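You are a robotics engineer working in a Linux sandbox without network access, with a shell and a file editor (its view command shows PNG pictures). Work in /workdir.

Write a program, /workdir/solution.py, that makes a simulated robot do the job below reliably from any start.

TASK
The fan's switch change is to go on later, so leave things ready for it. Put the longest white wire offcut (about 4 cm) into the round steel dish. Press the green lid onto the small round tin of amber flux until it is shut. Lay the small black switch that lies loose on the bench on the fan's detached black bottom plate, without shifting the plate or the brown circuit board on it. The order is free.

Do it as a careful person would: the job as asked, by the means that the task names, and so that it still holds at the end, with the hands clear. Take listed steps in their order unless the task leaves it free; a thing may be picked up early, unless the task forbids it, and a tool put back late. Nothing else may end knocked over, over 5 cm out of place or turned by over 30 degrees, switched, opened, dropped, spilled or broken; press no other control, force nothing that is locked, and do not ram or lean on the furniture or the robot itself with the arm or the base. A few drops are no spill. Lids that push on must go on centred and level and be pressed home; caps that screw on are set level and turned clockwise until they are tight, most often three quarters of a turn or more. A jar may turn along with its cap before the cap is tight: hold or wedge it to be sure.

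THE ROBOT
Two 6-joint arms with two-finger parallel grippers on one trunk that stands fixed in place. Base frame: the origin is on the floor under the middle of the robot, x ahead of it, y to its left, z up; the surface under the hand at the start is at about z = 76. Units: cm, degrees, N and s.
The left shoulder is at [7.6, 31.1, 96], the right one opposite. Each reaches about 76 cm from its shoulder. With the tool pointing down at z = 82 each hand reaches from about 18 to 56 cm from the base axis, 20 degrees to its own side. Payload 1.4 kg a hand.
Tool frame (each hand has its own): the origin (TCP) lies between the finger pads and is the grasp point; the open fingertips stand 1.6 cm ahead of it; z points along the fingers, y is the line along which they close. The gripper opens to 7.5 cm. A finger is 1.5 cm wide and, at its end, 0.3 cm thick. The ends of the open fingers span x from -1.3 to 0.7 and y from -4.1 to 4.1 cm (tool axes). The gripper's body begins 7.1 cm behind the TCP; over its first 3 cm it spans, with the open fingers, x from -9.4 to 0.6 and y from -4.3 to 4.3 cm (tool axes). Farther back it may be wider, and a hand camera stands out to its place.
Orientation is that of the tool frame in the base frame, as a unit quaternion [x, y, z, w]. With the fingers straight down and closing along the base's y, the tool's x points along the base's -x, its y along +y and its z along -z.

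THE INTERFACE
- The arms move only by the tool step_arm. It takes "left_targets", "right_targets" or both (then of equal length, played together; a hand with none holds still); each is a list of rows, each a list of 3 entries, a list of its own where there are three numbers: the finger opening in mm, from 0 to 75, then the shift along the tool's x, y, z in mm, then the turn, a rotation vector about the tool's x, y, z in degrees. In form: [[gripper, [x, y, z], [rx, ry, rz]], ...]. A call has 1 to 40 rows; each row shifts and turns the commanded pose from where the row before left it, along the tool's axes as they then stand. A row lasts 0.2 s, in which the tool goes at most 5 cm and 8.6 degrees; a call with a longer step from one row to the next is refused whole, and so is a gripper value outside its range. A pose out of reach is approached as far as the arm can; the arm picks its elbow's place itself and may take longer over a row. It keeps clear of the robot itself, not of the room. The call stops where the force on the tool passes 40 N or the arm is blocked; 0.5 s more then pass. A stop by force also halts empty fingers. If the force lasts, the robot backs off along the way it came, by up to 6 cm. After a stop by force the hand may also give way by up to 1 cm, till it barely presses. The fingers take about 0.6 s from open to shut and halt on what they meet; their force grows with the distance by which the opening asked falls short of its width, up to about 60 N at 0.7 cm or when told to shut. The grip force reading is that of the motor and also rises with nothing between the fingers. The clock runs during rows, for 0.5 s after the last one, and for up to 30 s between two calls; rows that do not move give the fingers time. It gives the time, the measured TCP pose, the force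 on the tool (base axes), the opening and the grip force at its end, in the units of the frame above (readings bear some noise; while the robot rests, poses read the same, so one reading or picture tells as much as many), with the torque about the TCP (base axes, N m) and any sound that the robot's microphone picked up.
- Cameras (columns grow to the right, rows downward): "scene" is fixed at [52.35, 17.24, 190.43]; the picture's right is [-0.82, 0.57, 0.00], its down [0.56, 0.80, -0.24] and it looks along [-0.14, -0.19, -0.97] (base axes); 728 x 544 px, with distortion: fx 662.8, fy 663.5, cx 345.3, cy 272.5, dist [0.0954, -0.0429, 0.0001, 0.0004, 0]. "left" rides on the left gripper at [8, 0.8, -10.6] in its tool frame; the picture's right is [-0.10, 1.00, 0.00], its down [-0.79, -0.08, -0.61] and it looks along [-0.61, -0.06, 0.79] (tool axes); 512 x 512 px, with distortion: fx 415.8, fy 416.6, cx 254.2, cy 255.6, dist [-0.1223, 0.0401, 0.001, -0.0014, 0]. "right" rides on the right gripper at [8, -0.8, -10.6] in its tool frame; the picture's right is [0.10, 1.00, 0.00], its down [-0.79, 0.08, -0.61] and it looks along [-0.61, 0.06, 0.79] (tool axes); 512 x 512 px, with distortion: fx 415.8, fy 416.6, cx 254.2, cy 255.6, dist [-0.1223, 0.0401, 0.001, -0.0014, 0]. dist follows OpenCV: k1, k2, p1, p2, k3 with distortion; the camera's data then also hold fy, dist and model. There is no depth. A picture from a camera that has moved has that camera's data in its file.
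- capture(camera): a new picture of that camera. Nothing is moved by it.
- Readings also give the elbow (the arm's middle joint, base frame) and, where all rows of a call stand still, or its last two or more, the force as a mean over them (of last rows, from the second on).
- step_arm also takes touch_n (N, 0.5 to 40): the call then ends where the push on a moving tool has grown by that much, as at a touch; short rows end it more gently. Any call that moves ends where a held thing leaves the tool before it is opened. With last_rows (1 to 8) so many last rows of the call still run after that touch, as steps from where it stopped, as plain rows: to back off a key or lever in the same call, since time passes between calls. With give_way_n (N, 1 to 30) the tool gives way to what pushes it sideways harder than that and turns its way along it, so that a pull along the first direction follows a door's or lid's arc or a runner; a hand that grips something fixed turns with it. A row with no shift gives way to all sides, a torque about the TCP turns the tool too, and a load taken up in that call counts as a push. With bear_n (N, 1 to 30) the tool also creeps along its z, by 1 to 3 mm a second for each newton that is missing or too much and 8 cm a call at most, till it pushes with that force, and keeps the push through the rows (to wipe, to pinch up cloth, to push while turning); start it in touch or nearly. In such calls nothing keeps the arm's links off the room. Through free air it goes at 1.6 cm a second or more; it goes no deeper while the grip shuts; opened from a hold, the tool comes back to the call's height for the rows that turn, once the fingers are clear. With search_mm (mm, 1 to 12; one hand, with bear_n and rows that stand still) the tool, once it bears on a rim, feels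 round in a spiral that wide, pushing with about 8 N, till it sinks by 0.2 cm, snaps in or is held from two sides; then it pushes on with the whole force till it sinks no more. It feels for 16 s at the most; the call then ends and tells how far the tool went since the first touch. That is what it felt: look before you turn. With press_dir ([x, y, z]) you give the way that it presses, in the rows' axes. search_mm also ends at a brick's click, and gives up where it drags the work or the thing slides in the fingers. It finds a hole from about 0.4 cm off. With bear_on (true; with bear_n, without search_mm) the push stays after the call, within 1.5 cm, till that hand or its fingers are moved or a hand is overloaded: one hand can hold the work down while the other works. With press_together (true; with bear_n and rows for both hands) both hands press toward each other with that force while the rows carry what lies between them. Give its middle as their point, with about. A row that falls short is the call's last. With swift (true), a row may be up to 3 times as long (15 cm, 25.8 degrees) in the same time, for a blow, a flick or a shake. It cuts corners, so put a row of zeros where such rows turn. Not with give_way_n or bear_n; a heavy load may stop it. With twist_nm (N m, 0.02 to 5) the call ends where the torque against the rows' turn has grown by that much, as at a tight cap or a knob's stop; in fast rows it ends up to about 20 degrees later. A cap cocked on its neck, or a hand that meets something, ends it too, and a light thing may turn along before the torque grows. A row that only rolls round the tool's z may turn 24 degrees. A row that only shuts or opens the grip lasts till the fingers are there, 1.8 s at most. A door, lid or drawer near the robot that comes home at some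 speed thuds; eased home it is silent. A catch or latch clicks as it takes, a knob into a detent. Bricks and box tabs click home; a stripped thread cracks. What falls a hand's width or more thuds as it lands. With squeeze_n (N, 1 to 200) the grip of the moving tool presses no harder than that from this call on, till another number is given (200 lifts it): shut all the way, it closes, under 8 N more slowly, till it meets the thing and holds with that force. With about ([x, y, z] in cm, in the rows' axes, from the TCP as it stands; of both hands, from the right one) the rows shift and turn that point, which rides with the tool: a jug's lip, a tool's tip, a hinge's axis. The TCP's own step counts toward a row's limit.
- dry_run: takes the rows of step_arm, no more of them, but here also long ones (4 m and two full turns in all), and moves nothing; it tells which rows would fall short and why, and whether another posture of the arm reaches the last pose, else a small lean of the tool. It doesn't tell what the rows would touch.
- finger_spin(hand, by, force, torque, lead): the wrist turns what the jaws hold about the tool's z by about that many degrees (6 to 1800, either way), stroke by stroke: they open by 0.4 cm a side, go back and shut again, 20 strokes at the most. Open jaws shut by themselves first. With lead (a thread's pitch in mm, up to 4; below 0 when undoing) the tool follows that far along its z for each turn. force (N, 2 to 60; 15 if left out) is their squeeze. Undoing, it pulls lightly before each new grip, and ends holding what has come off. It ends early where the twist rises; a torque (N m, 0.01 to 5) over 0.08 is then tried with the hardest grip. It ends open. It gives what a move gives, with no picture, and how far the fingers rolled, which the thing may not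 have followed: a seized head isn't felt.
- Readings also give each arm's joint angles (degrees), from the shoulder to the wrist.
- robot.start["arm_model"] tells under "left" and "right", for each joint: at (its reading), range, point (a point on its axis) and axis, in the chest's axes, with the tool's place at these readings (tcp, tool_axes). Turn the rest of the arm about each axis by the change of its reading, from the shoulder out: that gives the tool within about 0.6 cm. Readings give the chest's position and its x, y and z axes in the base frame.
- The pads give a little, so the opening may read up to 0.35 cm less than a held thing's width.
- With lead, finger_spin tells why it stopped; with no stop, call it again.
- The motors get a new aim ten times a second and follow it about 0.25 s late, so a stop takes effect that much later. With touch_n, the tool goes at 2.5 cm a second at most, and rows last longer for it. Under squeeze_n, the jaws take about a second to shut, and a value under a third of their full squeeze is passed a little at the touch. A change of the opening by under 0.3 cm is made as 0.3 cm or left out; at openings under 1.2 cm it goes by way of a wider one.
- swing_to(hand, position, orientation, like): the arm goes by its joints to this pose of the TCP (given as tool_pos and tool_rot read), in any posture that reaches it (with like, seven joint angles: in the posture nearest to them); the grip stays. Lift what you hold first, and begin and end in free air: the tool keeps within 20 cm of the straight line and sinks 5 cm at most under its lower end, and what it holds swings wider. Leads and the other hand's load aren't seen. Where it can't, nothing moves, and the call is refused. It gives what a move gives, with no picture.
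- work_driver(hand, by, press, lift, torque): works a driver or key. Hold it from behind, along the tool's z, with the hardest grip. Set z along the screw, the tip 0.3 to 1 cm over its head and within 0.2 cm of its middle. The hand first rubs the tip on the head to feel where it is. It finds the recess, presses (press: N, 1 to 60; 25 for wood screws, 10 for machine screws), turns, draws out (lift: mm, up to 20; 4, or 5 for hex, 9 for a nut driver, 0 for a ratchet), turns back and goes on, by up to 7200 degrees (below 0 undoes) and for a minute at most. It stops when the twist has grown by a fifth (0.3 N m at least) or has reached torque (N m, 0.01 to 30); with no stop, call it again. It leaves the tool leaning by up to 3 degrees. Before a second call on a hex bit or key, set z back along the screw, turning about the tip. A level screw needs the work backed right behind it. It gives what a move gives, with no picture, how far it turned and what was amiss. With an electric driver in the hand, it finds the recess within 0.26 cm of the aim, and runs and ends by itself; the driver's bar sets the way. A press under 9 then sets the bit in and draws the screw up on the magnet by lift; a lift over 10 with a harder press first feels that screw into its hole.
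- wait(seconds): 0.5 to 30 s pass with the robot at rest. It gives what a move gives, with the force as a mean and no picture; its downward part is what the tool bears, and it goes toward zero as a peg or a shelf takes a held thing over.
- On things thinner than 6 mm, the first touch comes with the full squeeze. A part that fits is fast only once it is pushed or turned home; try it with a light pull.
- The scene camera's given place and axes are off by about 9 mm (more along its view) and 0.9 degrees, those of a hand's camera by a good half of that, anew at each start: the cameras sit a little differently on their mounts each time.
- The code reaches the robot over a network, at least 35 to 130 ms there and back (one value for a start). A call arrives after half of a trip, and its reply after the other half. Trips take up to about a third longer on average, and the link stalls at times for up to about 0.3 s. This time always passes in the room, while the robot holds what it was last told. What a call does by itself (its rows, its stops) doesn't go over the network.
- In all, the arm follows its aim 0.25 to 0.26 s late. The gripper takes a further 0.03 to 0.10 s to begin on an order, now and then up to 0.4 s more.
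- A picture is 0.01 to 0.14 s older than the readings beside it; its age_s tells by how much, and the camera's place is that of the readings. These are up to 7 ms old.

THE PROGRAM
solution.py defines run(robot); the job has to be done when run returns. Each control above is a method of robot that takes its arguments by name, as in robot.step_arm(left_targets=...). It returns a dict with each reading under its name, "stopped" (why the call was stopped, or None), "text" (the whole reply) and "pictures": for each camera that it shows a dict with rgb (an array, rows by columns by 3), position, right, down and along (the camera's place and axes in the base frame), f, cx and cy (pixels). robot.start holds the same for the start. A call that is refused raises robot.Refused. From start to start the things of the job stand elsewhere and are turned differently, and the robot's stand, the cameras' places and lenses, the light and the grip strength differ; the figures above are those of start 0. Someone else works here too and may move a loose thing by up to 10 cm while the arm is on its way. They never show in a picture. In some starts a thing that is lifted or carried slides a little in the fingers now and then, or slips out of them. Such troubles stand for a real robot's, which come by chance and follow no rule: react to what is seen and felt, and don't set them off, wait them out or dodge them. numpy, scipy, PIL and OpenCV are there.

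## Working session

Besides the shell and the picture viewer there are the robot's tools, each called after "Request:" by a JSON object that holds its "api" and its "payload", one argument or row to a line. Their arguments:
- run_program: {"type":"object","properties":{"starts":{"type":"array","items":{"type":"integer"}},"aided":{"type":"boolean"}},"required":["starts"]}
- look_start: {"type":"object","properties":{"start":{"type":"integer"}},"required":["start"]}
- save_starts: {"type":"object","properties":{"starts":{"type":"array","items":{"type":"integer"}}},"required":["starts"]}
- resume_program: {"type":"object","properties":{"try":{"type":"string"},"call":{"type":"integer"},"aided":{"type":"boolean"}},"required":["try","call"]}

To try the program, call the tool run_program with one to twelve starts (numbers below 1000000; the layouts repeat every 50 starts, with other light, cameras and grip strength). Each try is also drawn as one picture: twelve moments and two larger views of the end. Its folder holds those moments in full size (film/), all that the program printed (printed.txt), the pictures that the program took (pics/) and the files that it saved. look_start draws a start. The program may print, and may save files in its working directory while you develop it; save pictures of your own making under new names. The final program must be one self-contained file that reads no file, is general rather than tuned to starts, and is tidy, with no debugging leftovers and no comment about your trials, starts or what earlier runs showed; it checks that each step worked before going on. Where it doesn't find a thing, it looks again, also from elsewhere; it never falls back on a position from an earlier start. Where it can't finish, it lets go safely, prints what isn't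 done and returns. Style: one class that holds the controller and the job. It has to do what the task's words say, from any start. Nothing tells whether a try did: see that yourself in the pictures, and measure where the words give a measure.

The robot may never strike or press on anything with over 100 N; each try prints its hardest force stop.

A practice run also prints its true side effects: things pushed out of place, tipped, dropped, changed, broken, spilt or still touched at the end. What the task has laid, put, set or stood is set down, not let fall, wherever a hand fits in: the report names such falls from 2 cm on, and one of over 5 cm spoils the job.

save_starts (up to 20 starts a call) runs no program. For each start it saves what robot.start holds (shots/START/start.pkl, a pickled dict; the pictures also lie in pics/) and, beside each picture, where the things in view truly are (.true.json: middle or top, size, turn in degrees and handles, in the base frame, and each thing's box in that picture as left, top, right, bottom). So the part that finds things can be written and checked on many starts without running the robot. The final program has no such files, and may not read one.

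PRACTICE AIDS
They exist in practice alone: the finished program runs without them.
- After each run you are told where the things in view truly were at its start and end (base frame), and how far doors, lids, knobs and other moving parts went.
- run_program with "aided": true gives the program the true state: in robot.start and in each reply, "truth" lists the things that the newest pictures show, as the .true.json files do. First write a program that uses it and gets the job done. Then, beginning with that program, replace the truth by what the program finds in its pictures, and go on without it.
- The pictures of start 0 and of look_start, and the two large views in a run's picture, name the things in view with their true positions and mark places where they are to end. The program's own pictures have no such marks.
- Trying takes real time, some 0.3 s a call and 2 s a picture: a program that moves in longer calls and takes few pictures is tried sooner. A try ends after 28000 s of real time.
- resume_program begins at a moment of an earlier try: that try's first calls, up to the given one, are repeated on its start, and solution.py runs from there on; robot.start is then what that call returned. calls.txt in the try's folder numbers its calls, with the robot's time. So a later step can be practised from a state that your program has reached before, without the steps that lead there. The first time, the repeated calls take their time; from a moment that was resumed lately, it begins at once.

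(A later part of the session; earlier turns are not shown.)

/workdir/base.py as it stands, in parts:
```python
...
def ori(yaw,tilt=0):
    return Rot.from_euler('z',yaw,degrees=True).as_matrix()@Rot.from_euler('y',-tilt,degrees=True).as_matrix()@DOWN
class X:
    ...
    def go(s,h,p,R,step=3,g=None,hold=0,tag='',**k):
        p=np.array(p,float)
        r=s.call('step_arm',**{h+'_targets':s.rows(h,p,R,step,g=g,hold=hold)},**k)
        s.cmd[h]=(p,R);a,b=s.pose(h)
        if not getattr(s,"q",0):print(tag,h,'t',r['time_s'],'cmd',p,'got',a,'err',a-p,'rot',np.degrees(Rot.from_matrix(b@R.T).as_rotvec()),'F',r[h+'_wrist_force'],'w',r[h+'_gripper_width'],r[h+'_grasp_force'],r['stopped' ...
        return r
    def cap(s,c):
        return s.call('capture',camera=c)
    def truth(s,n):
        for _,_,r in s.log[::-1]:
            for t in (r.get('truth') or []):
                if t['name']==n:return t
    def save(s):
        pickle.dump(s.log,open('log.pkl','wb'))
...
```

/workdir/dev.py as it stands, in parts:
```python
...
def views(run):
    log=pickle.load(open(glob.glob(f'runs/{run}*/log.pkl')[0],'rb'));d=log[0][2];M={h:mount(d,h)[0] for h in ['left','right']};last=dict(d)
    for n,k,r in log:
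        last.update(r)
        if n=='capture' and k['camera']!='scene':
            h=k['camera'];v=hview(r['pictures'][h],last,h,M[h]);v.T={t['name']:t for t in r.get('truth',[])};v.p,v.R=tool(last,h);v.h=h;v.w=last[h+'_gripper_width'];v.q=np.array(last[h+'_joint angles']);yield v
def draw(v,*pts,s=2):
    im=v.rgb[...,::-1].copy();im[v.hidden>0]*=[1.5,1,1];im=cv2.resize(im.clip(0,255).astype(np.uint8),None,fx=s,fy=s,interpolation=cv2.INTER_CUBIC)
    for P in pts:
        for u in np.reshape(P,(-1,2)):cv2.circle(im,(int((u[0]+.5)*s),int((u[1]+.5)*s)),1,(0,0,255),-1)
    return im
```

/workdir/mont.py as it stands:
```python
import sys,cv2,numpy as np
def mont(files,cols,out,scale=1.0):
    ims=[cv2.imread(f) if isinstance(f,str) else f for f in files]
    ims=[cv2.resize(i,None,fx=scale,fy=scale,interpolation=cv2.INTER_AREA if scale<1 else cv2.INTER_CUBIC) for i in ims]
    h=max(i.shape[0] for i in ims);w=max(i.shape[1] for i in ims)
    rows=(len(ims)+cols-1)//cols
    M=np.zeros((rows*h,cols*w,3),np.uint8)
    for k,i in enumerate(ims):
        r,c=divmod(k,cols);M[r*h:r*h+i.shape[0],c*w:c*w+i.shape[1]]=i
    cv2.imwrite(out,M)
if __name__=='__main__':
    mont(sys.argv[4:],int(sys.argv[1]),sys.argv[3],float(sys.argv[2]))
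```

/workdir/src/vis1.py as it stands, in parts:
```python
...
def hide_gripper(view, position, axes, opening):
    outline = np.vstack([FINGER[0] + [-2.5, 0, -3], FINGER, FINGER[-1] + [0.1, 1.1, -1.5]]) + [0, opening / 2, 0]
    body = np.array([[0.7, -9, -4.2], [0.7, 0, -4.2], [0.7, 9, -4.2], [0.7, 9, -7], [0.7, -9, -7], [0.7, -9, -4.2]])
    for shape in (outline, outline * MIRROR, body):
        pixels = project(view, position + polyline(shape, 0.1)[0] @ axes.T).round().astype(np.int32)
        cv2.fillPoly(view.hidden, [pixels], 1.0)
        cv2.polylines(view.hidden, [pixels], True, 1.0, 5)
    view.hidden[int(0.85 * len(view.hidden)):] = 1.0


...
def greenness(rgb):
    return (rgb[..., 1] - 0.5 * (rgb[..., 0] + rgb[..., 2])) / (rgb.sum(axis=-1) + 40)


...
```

View /workdir/v/a.png

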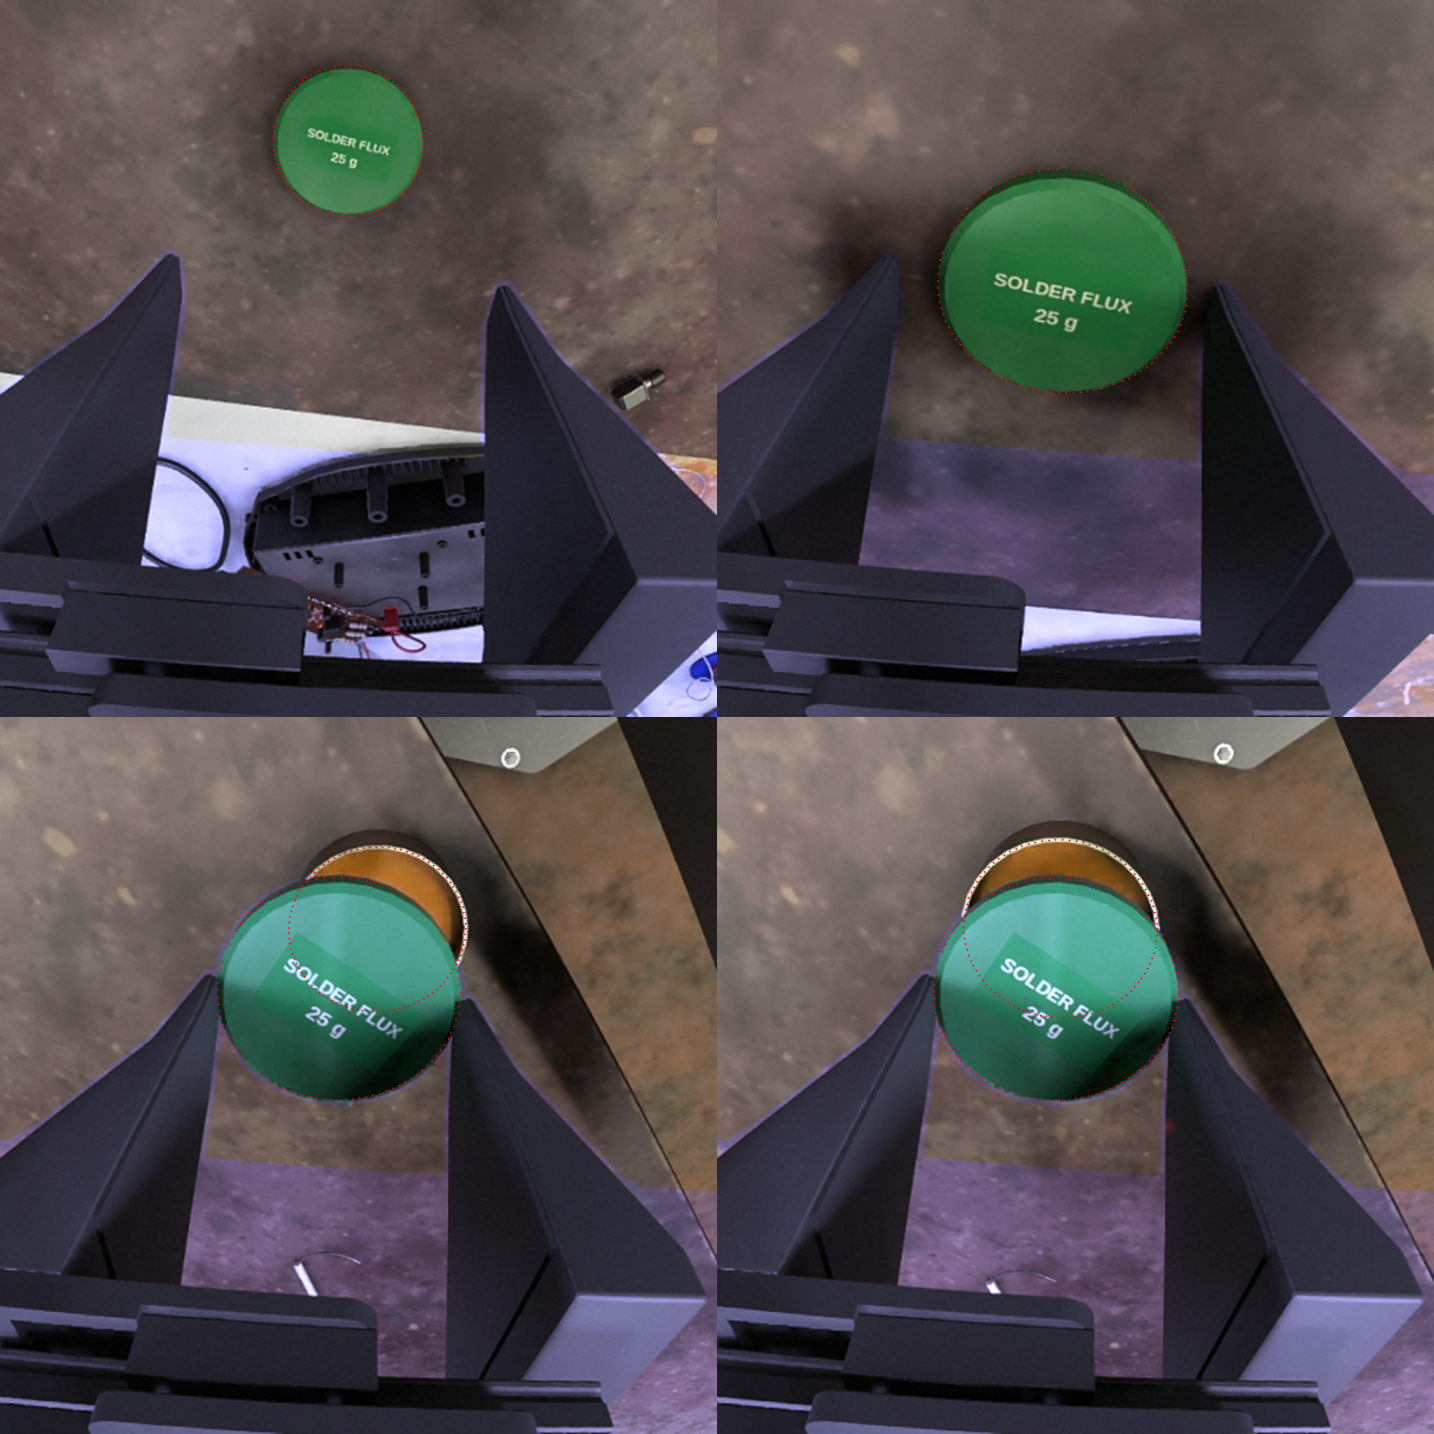

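```bash
cd /workdir; sed -i 's/-4\.2\]/-5.5]/g; s/, -7\], \[0.7, -9, -7\]/, -7.5], [0.7, -9, -7.5]/' src/vis1.py; cat > t2.py <<'E'
from dev import *
V=list(views('006'));L=[]
for v in [V[2],V[6]]:
    im=v.rgb[100:300,140:350];b=cv2.GaussianBlur(im,(0,0),.7);R,G,B=b[...,0],b[...,1],b[...,2]
    L+=[(255*(im[...,::-1]/255)**.55).astype(np.uint8)]+[cv2.cvtColor(np.clip(128+a,0,255).astype(np.uint8),cv2.COLOR_GRAY2BGR) for a in [400*greenness(b),300*(G-R)/(G+R+20)]]
    print(v.rgb[110:136:1,247].astype(int).T)
mont(L,3,'v/a.png',2.8)
E
python3 t2.py
```

```text
[[117 116 115 112 109 103  91  85  83  78  49  33  35  33  34  31  27  40  67  62  60  58  58  57  58  79]
 [105 103 101  99  96  93  82  76  77  77  59  52  57  58  60  61  64  93 137 140 141 138 138 136 134 153]
 [100  99  97  95  92  88  78  72  72  68  43  31  32  33  33  32  31  49  83  79  79  75  76  75  76  95]]
[[127 123 112  77  57  51  46  37  57  72  62  60  61  59  60  63  96 103 102 101 101 101 101 100 100 100]
 [ 76  78  78  64  59  62  63  69 113 151 153 155 156 155 156 155 182 187 184 182 182 183 184 182 183 183]
 [ 16  20  29  25  29  35  35  33  63  88  84  84  85  83  84  86 115 120 118 117 117 118 119 118 118 118]]
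```

View /workdir/v/a.png

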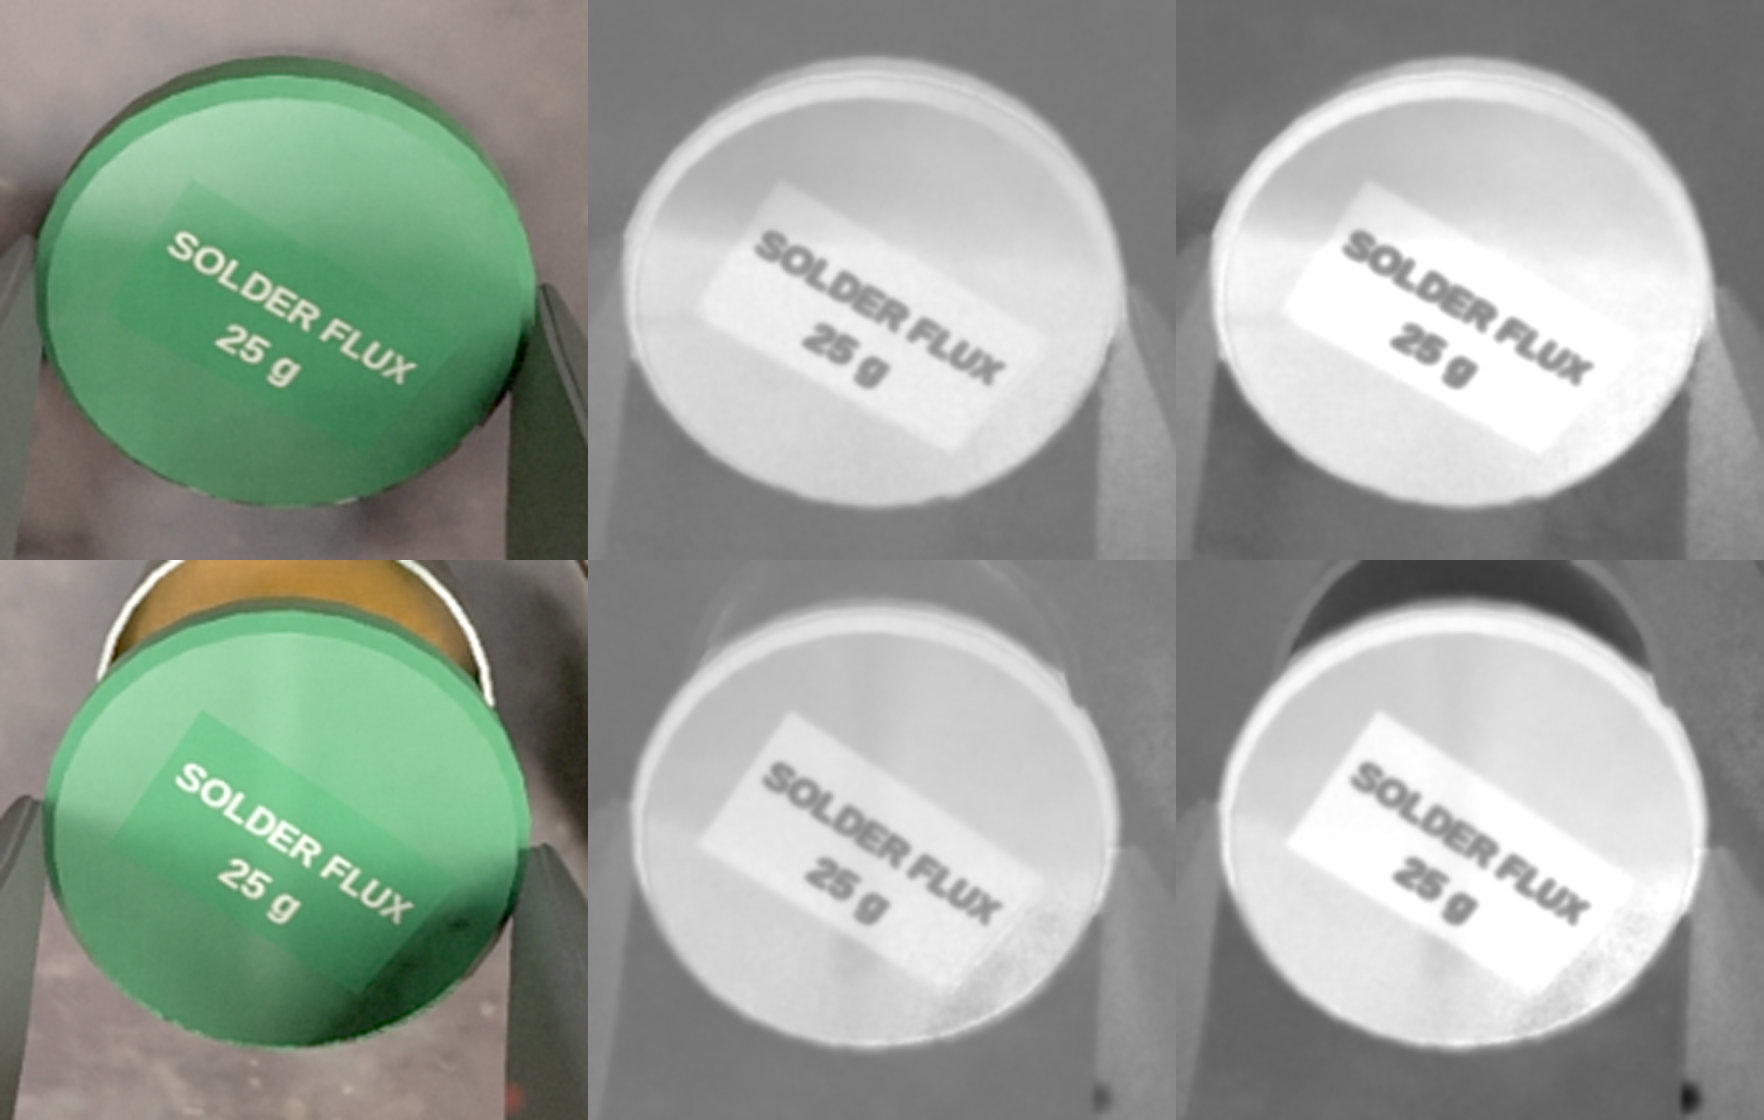

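```bash
cd /workdir
cat > e3.py <<'E'
def run(robot):
    x=X(robot);x.q=True
    SH={'left':np.array([6,30]),'right':np.array([6,-30])}
    def az(h,p):d=p[:2]-SH[h];return np.degrees(np.arctan2(d[1],d[0]))
    def at(h,p,hs,g,tilt=None,dy=0):
        d=np.linalg.norm(p[:2]-SH[h]);t=tilt if tilt is not None else (0 if d<44 else 15);R=ori(az(h,p)+dy,t)
        for k in hs:
            x.go(h,p+[0,0,k]-R@[0,0,1.6],R,g=g);x.cap(h)
        x.go(h,p+[0,0,9]-R@[0,0,1.6],R)
    try:
        x.go('left',[25,48,100],ori(20));x.go('right',[25,-48,100],ori(-20));x.cap('scene')
        T={n:np.array(x.truth(n)['centre']) for n in ['white wire offcut','screw dish','flux tin lid','flux tin','new power switch','fan bottom plate']}
        for n in T:T[n][2]=76
        at('left',T['white wire offcut'],[9,3.5,1.5],30)
        if T['flux tin'][1]>0:at('left',T['flux tin'],[9,5,3.2],75)
        at('left',T['screw dish']-[6,0,0],[10],4,tilt=20)
        at('left',T['screw dish']-[1.5,0,0],[7],4,tilt=22)
        x.go('left',[25,48,100],ori(20))
        at('right',T['new power switch'],[9,4,2.3],35,dy=-30)
        at('right',T['flux tin lid'],[9,4,2],75)
        if T['flux tin'][1]<=0:at('right',T['flux tin'],[9,5,3.2],75)
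        s=T['fan bottom plate']+[-5.1,3,0];t=20 if s[0]<58 else 32
        at('right',s-[8,3.5,0],[12],14,tilt=t)
        at('right',s-[2.5,1,0],[8.5],14,tilt=t)
        at('right',s,[6.5],14,tilt=t)
    finally:
        x.save()
E
cat base.py e3.py > solution.py
```

```text
(no output)
```

Request:
{"api": "run_program", "payload": {
  "starts": [2,15,23,38],
  "aided": true
}}

```text
start 2: the program ran to its end; ended at 46 s after 47 calls; force stops 0; side effects: none; picture: runs/007_start2/film.png
truly, at the start (base frame, cm): white wire offcut middle [35.2, 15.5, 76.2], turned 28.0 degrees; screw dish middle [55.0, 22.0, 78.1], turned -90.0 degrees; flux tin lid middle [27.9, -5.2, 76.4], turned -35.0 degrees; flux tin middle [29.1, 8.5, 76.9], turned -80.0 degrees; new power switch middle [31.0, -14.7, 76.7], turned -24.0 degrees; fan bottom plate middle [60.4, -11.4, 78.7], turned -68.0 degrees; new power switch button middle [32.5, -15.3, 76.4], slid to -0.0 (shut 0.0, open 0.3); torch charging plug middle [28.8, -35.1, 79.7], turned -90.0 degrees; torch slider middle [23.1, -35.5, 79.2], slid to 0.0 (shut 0.0, open 0.7); yellow torch middle [24.9, -35.5, 77.5], turned -90.0 degrees; teal cross screwdriver middle [64.3, 16.2, 77.4], turned 38.0 degrees; soldering iron switch middle [24.9, -43.5, 80.0], turned to -12.0 degrees (shut -12.0, open 12.0); worn power switch button middle [58.1, -22.8, 80.7], slid to -0.0 (shut 0.0, open 0.3); worn power switch middle [58.9, -21.4, 80.5], turned -118.0 degrees; red battery connector middle [61.1, -12.2, 80.7], turned -68.0 degrees; black battery wire middle [61.1, -8.8, 79.6]
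truly, at the end (base frame, cm): white wire offcut middle [35.2, 15.5, 76.2], turned 28.0 degrees; screw dish middle [55.0, 22.0, 78.1], turned -90.0 degrees; flux tin lid middle [27.9, -5.2, 76.4], turned -35.0 degrees; flux tin middle [29.1, 8.5, 76.9], turned -80.0 degrees; fan bottom plate middle [60.4, -11.4, 78.7], turned -68.0 degrees; red battery connector middle [61.1, -12.2, 80.7], turned -68.0 degrees; red battery wire middle [62.3, -11.0, 81.5]; black battery wire middle [61.1, -8.8, 79.6]; fan control board middle [61.9, -17.9, 80.7], turned -118.0 degrees; black lamp wire middle [67.1, -13.4, 87.6]; red lamp wire middle [66.6, -14.5, 86.7]; night lamp slider middle [65.0, -15.7, 81.1], slid to 0.0 (shut 0.0, open 0.5); worn power switch middle [58.9, -21.4, 80.5], turned -118.0 degrees; worn power switch button middle [58.1, -22.8, 80.7], slid to -0.0 (shut 0.0, open 0.3); white motor lead middle [68.1, -22.6, 81.0]; case screw middle [64.1, 6.1, 76.3], turned -15.0 degrees
truly, parts that move: new power switch button slides from 0 (shut) to 3 (open) mm: -0 at the start, -0 to -0 on the way, -0 at the end; torch slider slides from 0 (shut) to 7 (open) mm: 0 at the start, 0 to 0 on the way, 0 at the end; soldering iron switch turns from -12 (shut) to 12 (open) degrees: -12 at the start, -12 to -12 on the way, -12 at the end; worn power switch button slides from 0 (shut) to 3 (open) mm: -0 at the start, -0 to -0 on the way, -0 at the end; voltmeter dial turns from 0 (shut) to 90 (open) degrees: 0 at the start, 0 to 0 on the way, 0 at the end; power strip switch turns from -12 (shut) to 12 (open) degrees: 12 at the start, 12 to 12 on the way, 12 at the end; fan speed slider slides from 0 (shut) to 5 (open) mm: 0 at the start, 0 to 0 on the way, 0 at the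 end; night lamp slider slides from 0 (shut) to 5 (open) mm: 0 at the start, 0 to 0 on the way, 0 at the end

start 15: the program ran to its end; ended at 45 s after 47 calls; force stops 0; side effects: none; picture: runs/007_start15/film.png
truly, at the start (base frame, cm): white wire offcut middle [47.1, -1.5, 76.2], turned 120.0 degrees; screw dish middle [60.0, 22.0, 78.1], turned -90.0 degrees; flux tin lid middle [32.7, -5.1, 76.4], turned -169.0 degrees; flux tin middle [46.8, 9.3, 76.9], turned 20.0 degrees; new power switch middle [33.7, -18.6, 76.7], turned -162.0 degrees; fan bottom plate middle [65.4, -11.4, 78.7], turned -68.0 degrees; new power switch button middle [32.2, -19.1, 76.4], slid to -0.0 (shut 0.0, open 0.3); torch slider middle [28.1, -35.5, 79.2], slid to 0.0 (shut 0.0, open 0.7); torch charging plug middle [33.8, -35.1, 79.7], turned -90.0 degrees; yellow torch middle [29.9, -35.5, 77.5], turned -90.0 degrees; teal cross screwdriver middle [69.3, 16.2, 77.4], turned 38.0 degrees; soldering iron switch middle [29.9, -43.5, 80.0], turned to -12.0 degrees (shut -12.0, open 12.0); red meter lead middle [55.3, 40.4, 76.3]; power strip switch middle [39.0, -43.5, 80.0], turned to 12.0 degrees (shut -12.0, open 12.0); solder wire middle [69.8, 12.5, 76.7]
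truly, at the end (base frame, cm): white wire offcut middle [47.1, -1.5, 76.2], turned 120.0 degrees; screw dish middle [60.0, 22.0, 78.1], turned -90.0 degrees; flux tin lid middle [32.7, -5.1, 76.4], turned -169.0 degrees; flux tin middle [46.8, 9.3, 76.9], turned 20.0 degrees; fan bottom plate middle [65.4, -11.4, 78.7], turned -68.0 degrees; red battery connector middle [66.1, -12.2, 80.7], turned -68.0 degrees; black battery wire middle [66.1, -8.9, 79.6]; red battery wire middle [67.3, -11.0, 81.5]; fan control board middle [66.9, -17.9, 80.7], turned -118.0 degrees; red lamp wire middle [71.6, -14.5, 86.7]; black lamp wire middle [72.1, -13.4, 87.6]; night lamp slider middle [69.9, -15.8, 81.1], slid to 0.0 (shut 0.0, open 0.5); worn power switch middle [63.9, -21.4, 80.5], turned -118.0 degrees; worn power switch button middle [63.1, -22.8, 80.7], slid to -0.0 (shut 0.0, open 0.3); case screw middle [69.1, 6.1, 76.3], turned -15.0 degrees; white motor lead middle [73.1, -22.6, 81.0]
truly, parts that move: new power switch button slides from 0 (shut) to 3 (open) mm: -0 at the start, -0 to -0 on the way, -0 at the end; torch slider slides from 0 (shut) to 7 (open) mm: 0 at the start, 0 to 0 on the way, 0 at the end; soldering iron switch turns from -12 (shut) to 12 (open) degrees: -12 at the start, -12 to -12 on the way, -12 at the end; power strip switch turns from -12 (shut) to 12 (open) degrees: 12 at the start, 12 to 12 on the way, 12 at the end; voltmeter dial turns from 0 (shut) to 90 (open) degrees: 0 at the start, 0 to 0 on the way, 0 at the end; worn power switch button slides from 0 (shut) to 3 (open) mm: -0 at the start, -0 to -0 on the way, -0 at the end; fan speed slider slides from 0 (shut) to 5 (open) mm: 0 at the start, 0 to 0 on the way, 0 at the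 end; night lamp slider slides from 0 (shut) to 5 (open) mm: 0 at the start, 0 to 0 on the way, 0 at the end

start 23: the program ran to its end; ended at 45 s after 47 calls; force stops 0; side effects: none; picture: runs/007_start23/film.png
truly, at the start (base frame, cm): white wire offcut middle [43.8, 7.2, 76.2], turned 90.0 degrees; screw dish middle [55.0, 27.0, 78.1], turned -90.0 degrees; flux tin lid middle [23.6, -9.1, 76.4], turned 58.0 degrees; flux tin middle [29.0, 25.4, 76.9], turned -24.0 degrees; new power switch middle [39.3, -12.0, 76.7], turned -28.0 degrees; fan bottom plate middle [60.4, -6.4, 78.7], turned -68.0 degrees; new power switch button middle [40.7, -12.8, 76.4], slid to -0.0 (shut 0.0, open 0.3); torch charging plug middle [28.8, -30.1, 79.7], turned -90.0 degrees; yellow torch middle [24.9, -30.5, 77.5], turned -90.0 degrees; power strip switch middle [34.0, -38.5, 80.0], turned to 12.0 degrees (shut -12.0, open 12.0); worn power switch button middle [58.1, -17.8, 80.7], slid to -0.0 (shut 0.0, open 0.3); worn power switch middle [58.9, -16.4, 80.5], turned -118.0 degrees; fan speed slider middle [60.5, -16.9, 81.2], slid to 0.0 (shut 0.0, open 0.5); charger lead middle [51.5, -31.1, 77.8]; red battery connector middle [61.1, -7.2, 80.7], turned -68.0 degrees; power strip cord middle [44.5, -38.5, 79.0]
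truly, at the end (base frame, cm): white wire offcut middle [43.8, 7.2, 76.2], turned 90.0 degrees; screw dish middle [55.0, 27.0, 78.1], turned -90.0 degrees; flux tin lid middle [23.6, -9.1, 76.4], turned 58.0 degrees; flux tin middle [29.0, 25.4, 76.9], turned -24.0 degrees; new power switch middle [31.8, -10.8, 76.7], turned 0.0 degrees; fan bottom plate middle [60.4, -6.4, 78.7], turned -68.0 degrees; red battery connector middle [61.1, -7.2, 80.7], turned -68.0 degrees; red battery wire middle [62.3, -6.0, 81.5]; black battery wire middle [61.1, -3.9, 79.6]; fan control board middle [61.9, -12.9, 80.7], turned -118.0 degrees; red lamp wire middle [66.6, -9.5, 86.7]; black lamp wire middle [67.1, -8.4, 87.6]; night lamp slider middle [64.9, -10.8, 81.1], slid to 0.0 (shut 0.0, open 0.5); worn power switch middle [58.9, -16.4, 80.5], turned -118.0 degrees; worn power switch button middle [58.1, -17.8, 80.7], slid to -0.0 (shut 0.0, open 0.3); white motor lead middle [68.1, -17.6, 81.0]
truly, parts that move: new power switch button slides from 0 (shut) to 3 (open) mm: -0 at the start, -0 to -0 on the way, -0 at the end; power strip switch turns from -12 (shut) to 12 (open) degrees: 12 at the start, 12 to 12 on the way, 12 at the end; worn power switch button slides from 0 (shut) to 3 (open) mm: -0 at the start, -0 to -0 on the way, -0 at the end; fan speed slider slides from 0 (shut) to 5 (open) mm: 0 at the start, 0 to 0 on the way, 0 at the end; soldering iron switch turns from -12 (shut) to 12 (open) degrees: -12 at the start, -12 to -12 on the way, -12 at the end; torch slider slides from 0 (shut) to 7 (open) mm: 0 at the start, 0 to 0 on the way, 0 at the end; night lamp slider slides from 0 (shut) to 5 (open) mm: 0 at the start, 0 to 0 on the way, 0 at the end

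start 38: the program ran to its end; ended at 42 s after 47 calls; force stops 0; side effects: none; picture: runs/007_start38/film.png
truly, at the start (base frame, cm): white wire offcut middle [35.8, 8.4, 76.2], turned 39.0 degrees; screw dish middle [55.0, 22.0, 78.1], turned -90.0 degrees; flux tin lid middle [26.5, -15.6, 76.4], turned 35.0 degrees; flux tin middle [35.0, 15.7, 76.9], turned 175.0 degrees; new power switch middle [38.9, -11.9, 76.7], turned -31.0 degrees; fan bottom plate middle [60.4, -11.4, 78.7], turned -68.0 degrees; new power switch button middle [40.3, -12.7, 76.4], slid to -0.0 (shut 0.0, open 0.3); yellow torch middle [24.9, -35.5, 77.5], turned -90.0 degrees; red meter lead middle [50.3, 40.4, 76.3]; black meter lead middle [52.5, 58.3, 76.3]; worn power switch button middle [58.1, -22.8, 80.7], slid to -0.0 (shut 0.0, open 0.3); worn power switch middle [58.9, -21.4, 80.5], turned -118.0 degrees; red battery connector middle [61.1, -12.2, 80.7], turned -68.0 degrees; black battery wire middle [61.1, -8.9, 79.6]; red battery wire middle [62.3, -11.0, 81.5]; power strip switch middle [34.0, -43.5, 80.0], turned to 12.0 degrees (shut -12.0, open 12.0)
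truly, at the end (base frame, cm): white wire offcut middle [35.8, 8.4, 76.2], turned 39.0 degrees; screw dish middle [55.0, 22.0, 78.1], turned -90.0 degrees; flux tin lid middle [26.5, -15.6, 76.4], turned 35.0 degrees; flux tin middle [35.0, 15.7, 76.9], turned 175.0 degrees; new power switch middle [38.9, -11.9, 76.7], turned -31.0 degrees; fan bottom plate middle [60.4, -11.4, 78.7], turned -68.0 degrees; red battery connector middle [61.1, -12.2, 80.7], turned -68.0 degrees; black battery wire middle [61.1, -8.9, 79.6]; red battery wire middle [62.3, -11.0, 81.5]; fan control board middle [61.9, -17.9, 80.7], turned -118.0 degrees; night lamp slider middle [64.9, -15.8, 81.1], slid to 0.0 (shut 0.0, open 0.5); red lamp wire middle [66.6, -14.5, 86.7]; black lamp wire middle [67.1, -13.4, 87.6]; new power switch button middle [40.3, -12.7, 76.4], slid to -0.0 (shut 0.0, open 0.3); white motor lead middle [68.1, -22.6, 81.0]; case screw middle [64.1, 6.1, 76.3], turned -15.0 degrees
truly, parts that move: new power switch button slides from 0 (shut) to 3 (open) mm: -0 at the start, -0 to -0 on the way, -0 at the end; worn power switch button slides from 0 (shut) to 3 (open) mm: -0 at the start, -0 to -0 on the way, -0 at the end; power strip switch turns from -12 (shut) to 12 (open) degrees: 12 at the start, 12 to 12 on the way, 12 at the end; voltmeter dial turns from 0 (shut) to 90 (open) degrees: 0 at the start, 0 to 0 on the way, 0 at the end; soldering iron switch turns from -12 (shut) to 12 (open) degrees: -12 at the start, -12 to -12 on the way, -12 at the end; torch slider slides from 0 (shut) to 7 (open) mm: 0 at the start, 0 to 0 on the way, 0 at the end; fan speed slider slides from 0 (shut) to 5 (open) mm: 0 at the start, 0 to 0 on the way, 0 at the end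; night lamp slider slides from 0 (shut) to 5 (open) mm: 0 at the start, 0 to 0 on the way, 0 at the end
```

```bash
cd /workdir && ls && wc -l src/*.py *.py && cat src/head.py src/const.py src/geo.py
```

```text
an1.py
base.py
dev.py
e1.py
e2.py
e3.py
fing.py
kin.py
mont.py
ortho.py
pics
runs
shots
solution.py
src
start0
t1.py
t2.py
tab.py
v
vo.py
   14 src/const.py
  132 src/geo.py
    5 src/head.py
   72 src/vis1.py
   16 an1.py
   71 base.py
   21 dev.py
   25 e1.py
   22 e2.py
   27 e3.py
   43 fing.py
   36 kin.py
   12 mont.py
   33 ortho.py
   98 solution.py
   14 t1.py
    7 t2.py
   13 tab.py
   55 vo.py
  716 total
from types import SimpleNamespace

import cv2
import numpy as np
from scipy.spatial.transform import Rotation

BENCH_Z = 76.0
UP = np.array([0.0, 0.0, 1.0])

# The outline of one finger as a hand camera sees it (tool axes, y from the finger's inner face).
FINGER = np.array([[-3.6, 0.06, -2.1], [-0.66, -0.04, 1.45], [0.5, 0.0, 1.6],
                   [0.62, 0.21, 1.59], [0.72, 0.65, -1.25], [0.85, 1.7, -4.0]])
TIP = np.array([-0.1, 0.0, 1.6])
MIRROR = np.array([1.0, -1.0, 1.0])

# The lid's profile (radius, height over its lower edge), and the tin's rim.
LID_PROFILE = np.array([[2.9, 0.0], [2.9, 0.6], [2.74, 0.8]])
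RIM_RADIUS, RIM_HEIGHT = 2.65, 1.8

def unit(v):
    v = np.asarray(v, float)
    return v / np.linalg.norm(v, axis=-1, keepdims=True)


def turn(rotvec):
    return Rotation.from_rotvec(rotvec).as_matrix()


def turn_between(start, end):
    """Rotation vector (base axes) that takes one orientation to another."""
    return Rotation.from_matrix(end @ start.T).as_rotvec()


def tool_axes(yaw, tilt=0.0):
    """Fingers down, leaning by `tilt` toward the heading `yaw`; the camera is behind them."""
    return Rotation.from_euler("ZY", [yaw, -tilt], degrees=True).as_matrix() @ np.diag([-1.0, 1.0, -1.0])


def wrap(degrees):
    return (degrees + 180.0) % 360.0 - 180.0


def heading(v):
    return float(np.degrees(np.arctan2(v[1], v[0])))


def along(degrees):
    return np.array([np.cos(np.radians(degrees)), np.sin(np.radians(degrees)), 0.0])


def polyline(corners, spacing):
    """Points spread over a polyline, and the line's direction at each."""
    points, tangents = [], []
    corners = np.asarray(corners, float)
    for a, b in zip(corners[:-1], corners[1:]):
        n = max(1, int(round(np.linalg.norm(b - a) / spacing)))
        points.append(a + np.outer((np.arange(n) + 0.5) / n, b - a))
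        tangents.append(np.tile(unit(b - a), (n, 1)))
    return np.vstack(points), np.vstack(tangents)


def make_view(picture):
    """A picture with its lens and pose. `hidden` marks pixels that show the robot."""
    axes = np.column_stack([picture["right"], picture["down"], picture["along"]])
    rgb = np.asarray(picture["rgb"], np.float32)
    lens = np.array([[picture["f"], 0, picture["cx"]], [0, picture.get("fy", picture["f"]), picture["cy"]], [0, 0, 1]])
    return SimpleNamespace(rgb=rgb, grey=rgb.mean(axis=2), lens=lens,
                           dist=np.array(picture.get("dist", [0] * 5), float),
                           place=np.array(picture["position"], float),
                           axes=Rotation.from_matrix(axes).as_matrix(),
                           hidden=np.zeros(rgb.shape[:2], np.float32))


def project(view, points):
    q = (np.asarray(points, float) - view.place) @ view.axes
    depth = np.maximum(q[..., 2], 1e-3)
    x, y = np.clip(q[..., 0] / depth, -2, 2), np.clip(q[..., 1] / depth, -2, 2)
    k1, k2, p1, p2, k3 = view.dist
    r2 = np.minimum(x * x + y * y, 1.2)
    gain = 1 + r2 * (k1 + r2 * (k2 + r2 * k3))
    u = x * gain + 2 * p1 * x * y + p2 * (r2 + 2 * x * x)
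    v = y * gain + 2 * p2 * x * y + p1 * (r2 + 2 * y * y)
    return np.stack([u, v], axis=-1) * np.diag(view.lens)[:2] + view.lens[:2, 2]


def back_project(view, pixels, z):
    """Where the rays through these pixels meet the level plane at height z."""
    xy = cv2.undistortPoints(np.asarray(pixels, float).reshape(-1, 1, 2), view.lens, view.dist).reshape(-1, 2)
    rays = np.column_stack([xy, np.ones(len(xy))]) @ view.axes.T
    return view.place + rays * ((z - view.place[2]) / np.minimum(rays[:, 2], -1e-3))[:, None]


def sample(image, pixels, outside=None):
    pixels = np.asarray(pixels, np.float32)
    grid = pixels if pixels.ndim == 3 else pixels.reshape(1, -1, 2)
    border = cv2.BORDER_REPLICATE if outside is None else cv2.BORDER_CONSTANT
    values = cv2.remap(image, grid, None, cv2.INTER_LINEAR, borderMode=border, borderValue=outside or 0)
    return values.reshape(pixels.shape[:-1] + image.shape[2:])


def in_sight(view, pixels):
    return sample(view.hidden, pixels, outside=1.0) < 0.01


def edge_pixels(view, points, tangents):
    """Pixels of an outline, and its normals in the picture (to the right of its course)."""
    pixels = project(view, points)
    course = unit(project(view, points + 0.01 * tangents) - pixels + 1e-12)
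    return pixels, np.stack([-course[..., 1], course[..., 0]], axis=-1)


def edge_strength(image, pixels, normals, gap=1.5):
    return sample(image, pixels + gap * normals) - sample(image, pixels - gap * normals)


def fit_outline(view, image, outline, guess, leeway, reaches, least, ridge=False):
    """Fit a model's outline to the steps (or bright lines) of an image.

    `outline(x)` gives pixels and normals that point to the brighter side; `leeway` is how far
    each parameter may stray from `guess`. Gives the parameters, and for each outline point
    whether it is in sight and whether an edge of at least `least` was found on it.
    """
    guess = np.asarray(guess, float)
    x = guess.copy()
    for reach in reaches:
        pixels, normals = outline(x)
        steps = np.arange(-reach, reach + 0.01, 0.5)
        probes = pixels[:, None] + steps[None, :, None] * normals[:, None]
        side = normals[:, None]
        if ridge:
            response = sample(image, probes) - 0.5 * (sample(image, probes + 2.5 * side)
                                                      + sample(image, probes - 2.5 * side))
        else:
            response = edge_strength(image, probes, side, 1.0)
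        best = np.argmax(response * (1 - 0.4 * (steps / reach) ** 2), axis=1).clip(1, len(steps) - 2)
        before, peak, after = (response[np.arange(len(best)), best + k] for k in (-1, 0, 1))
        shift = steps[best] + np.clip(0.25 * (after - before) / np.maximum(2 * peak - before - after, 1e-6), -0.5, 0.5)
        found = pixels + shift[:, None] * normals
        seen = in_sight(view, found)
        used = seen & (peak > least)
        if used.sum() < 8:
            return x, seen, np.zeros_like(seen)
        scale = max(0.6, reach / 5)
        for _ in range(4):
            def misfit(p):
                return ((outline(p)[0] - found) * normals).sum(axis=1)
            error = misfit(x)
            slopes = np.column_stack([(misfit(x + 1e-3 * d) - error) * 1e3 for d in np.diag(leeway)])
            weighted = slopes.T * (used / (scale ** 2 + error ** 2))
            x = x - leeway * np.linalg.solve(weighted @ slopes + np.eye(len(x)), weighted @ error + (x - guess) / leeway)
    return x, seen, used & (np.abs(misfit(x)) < 1.2)
```

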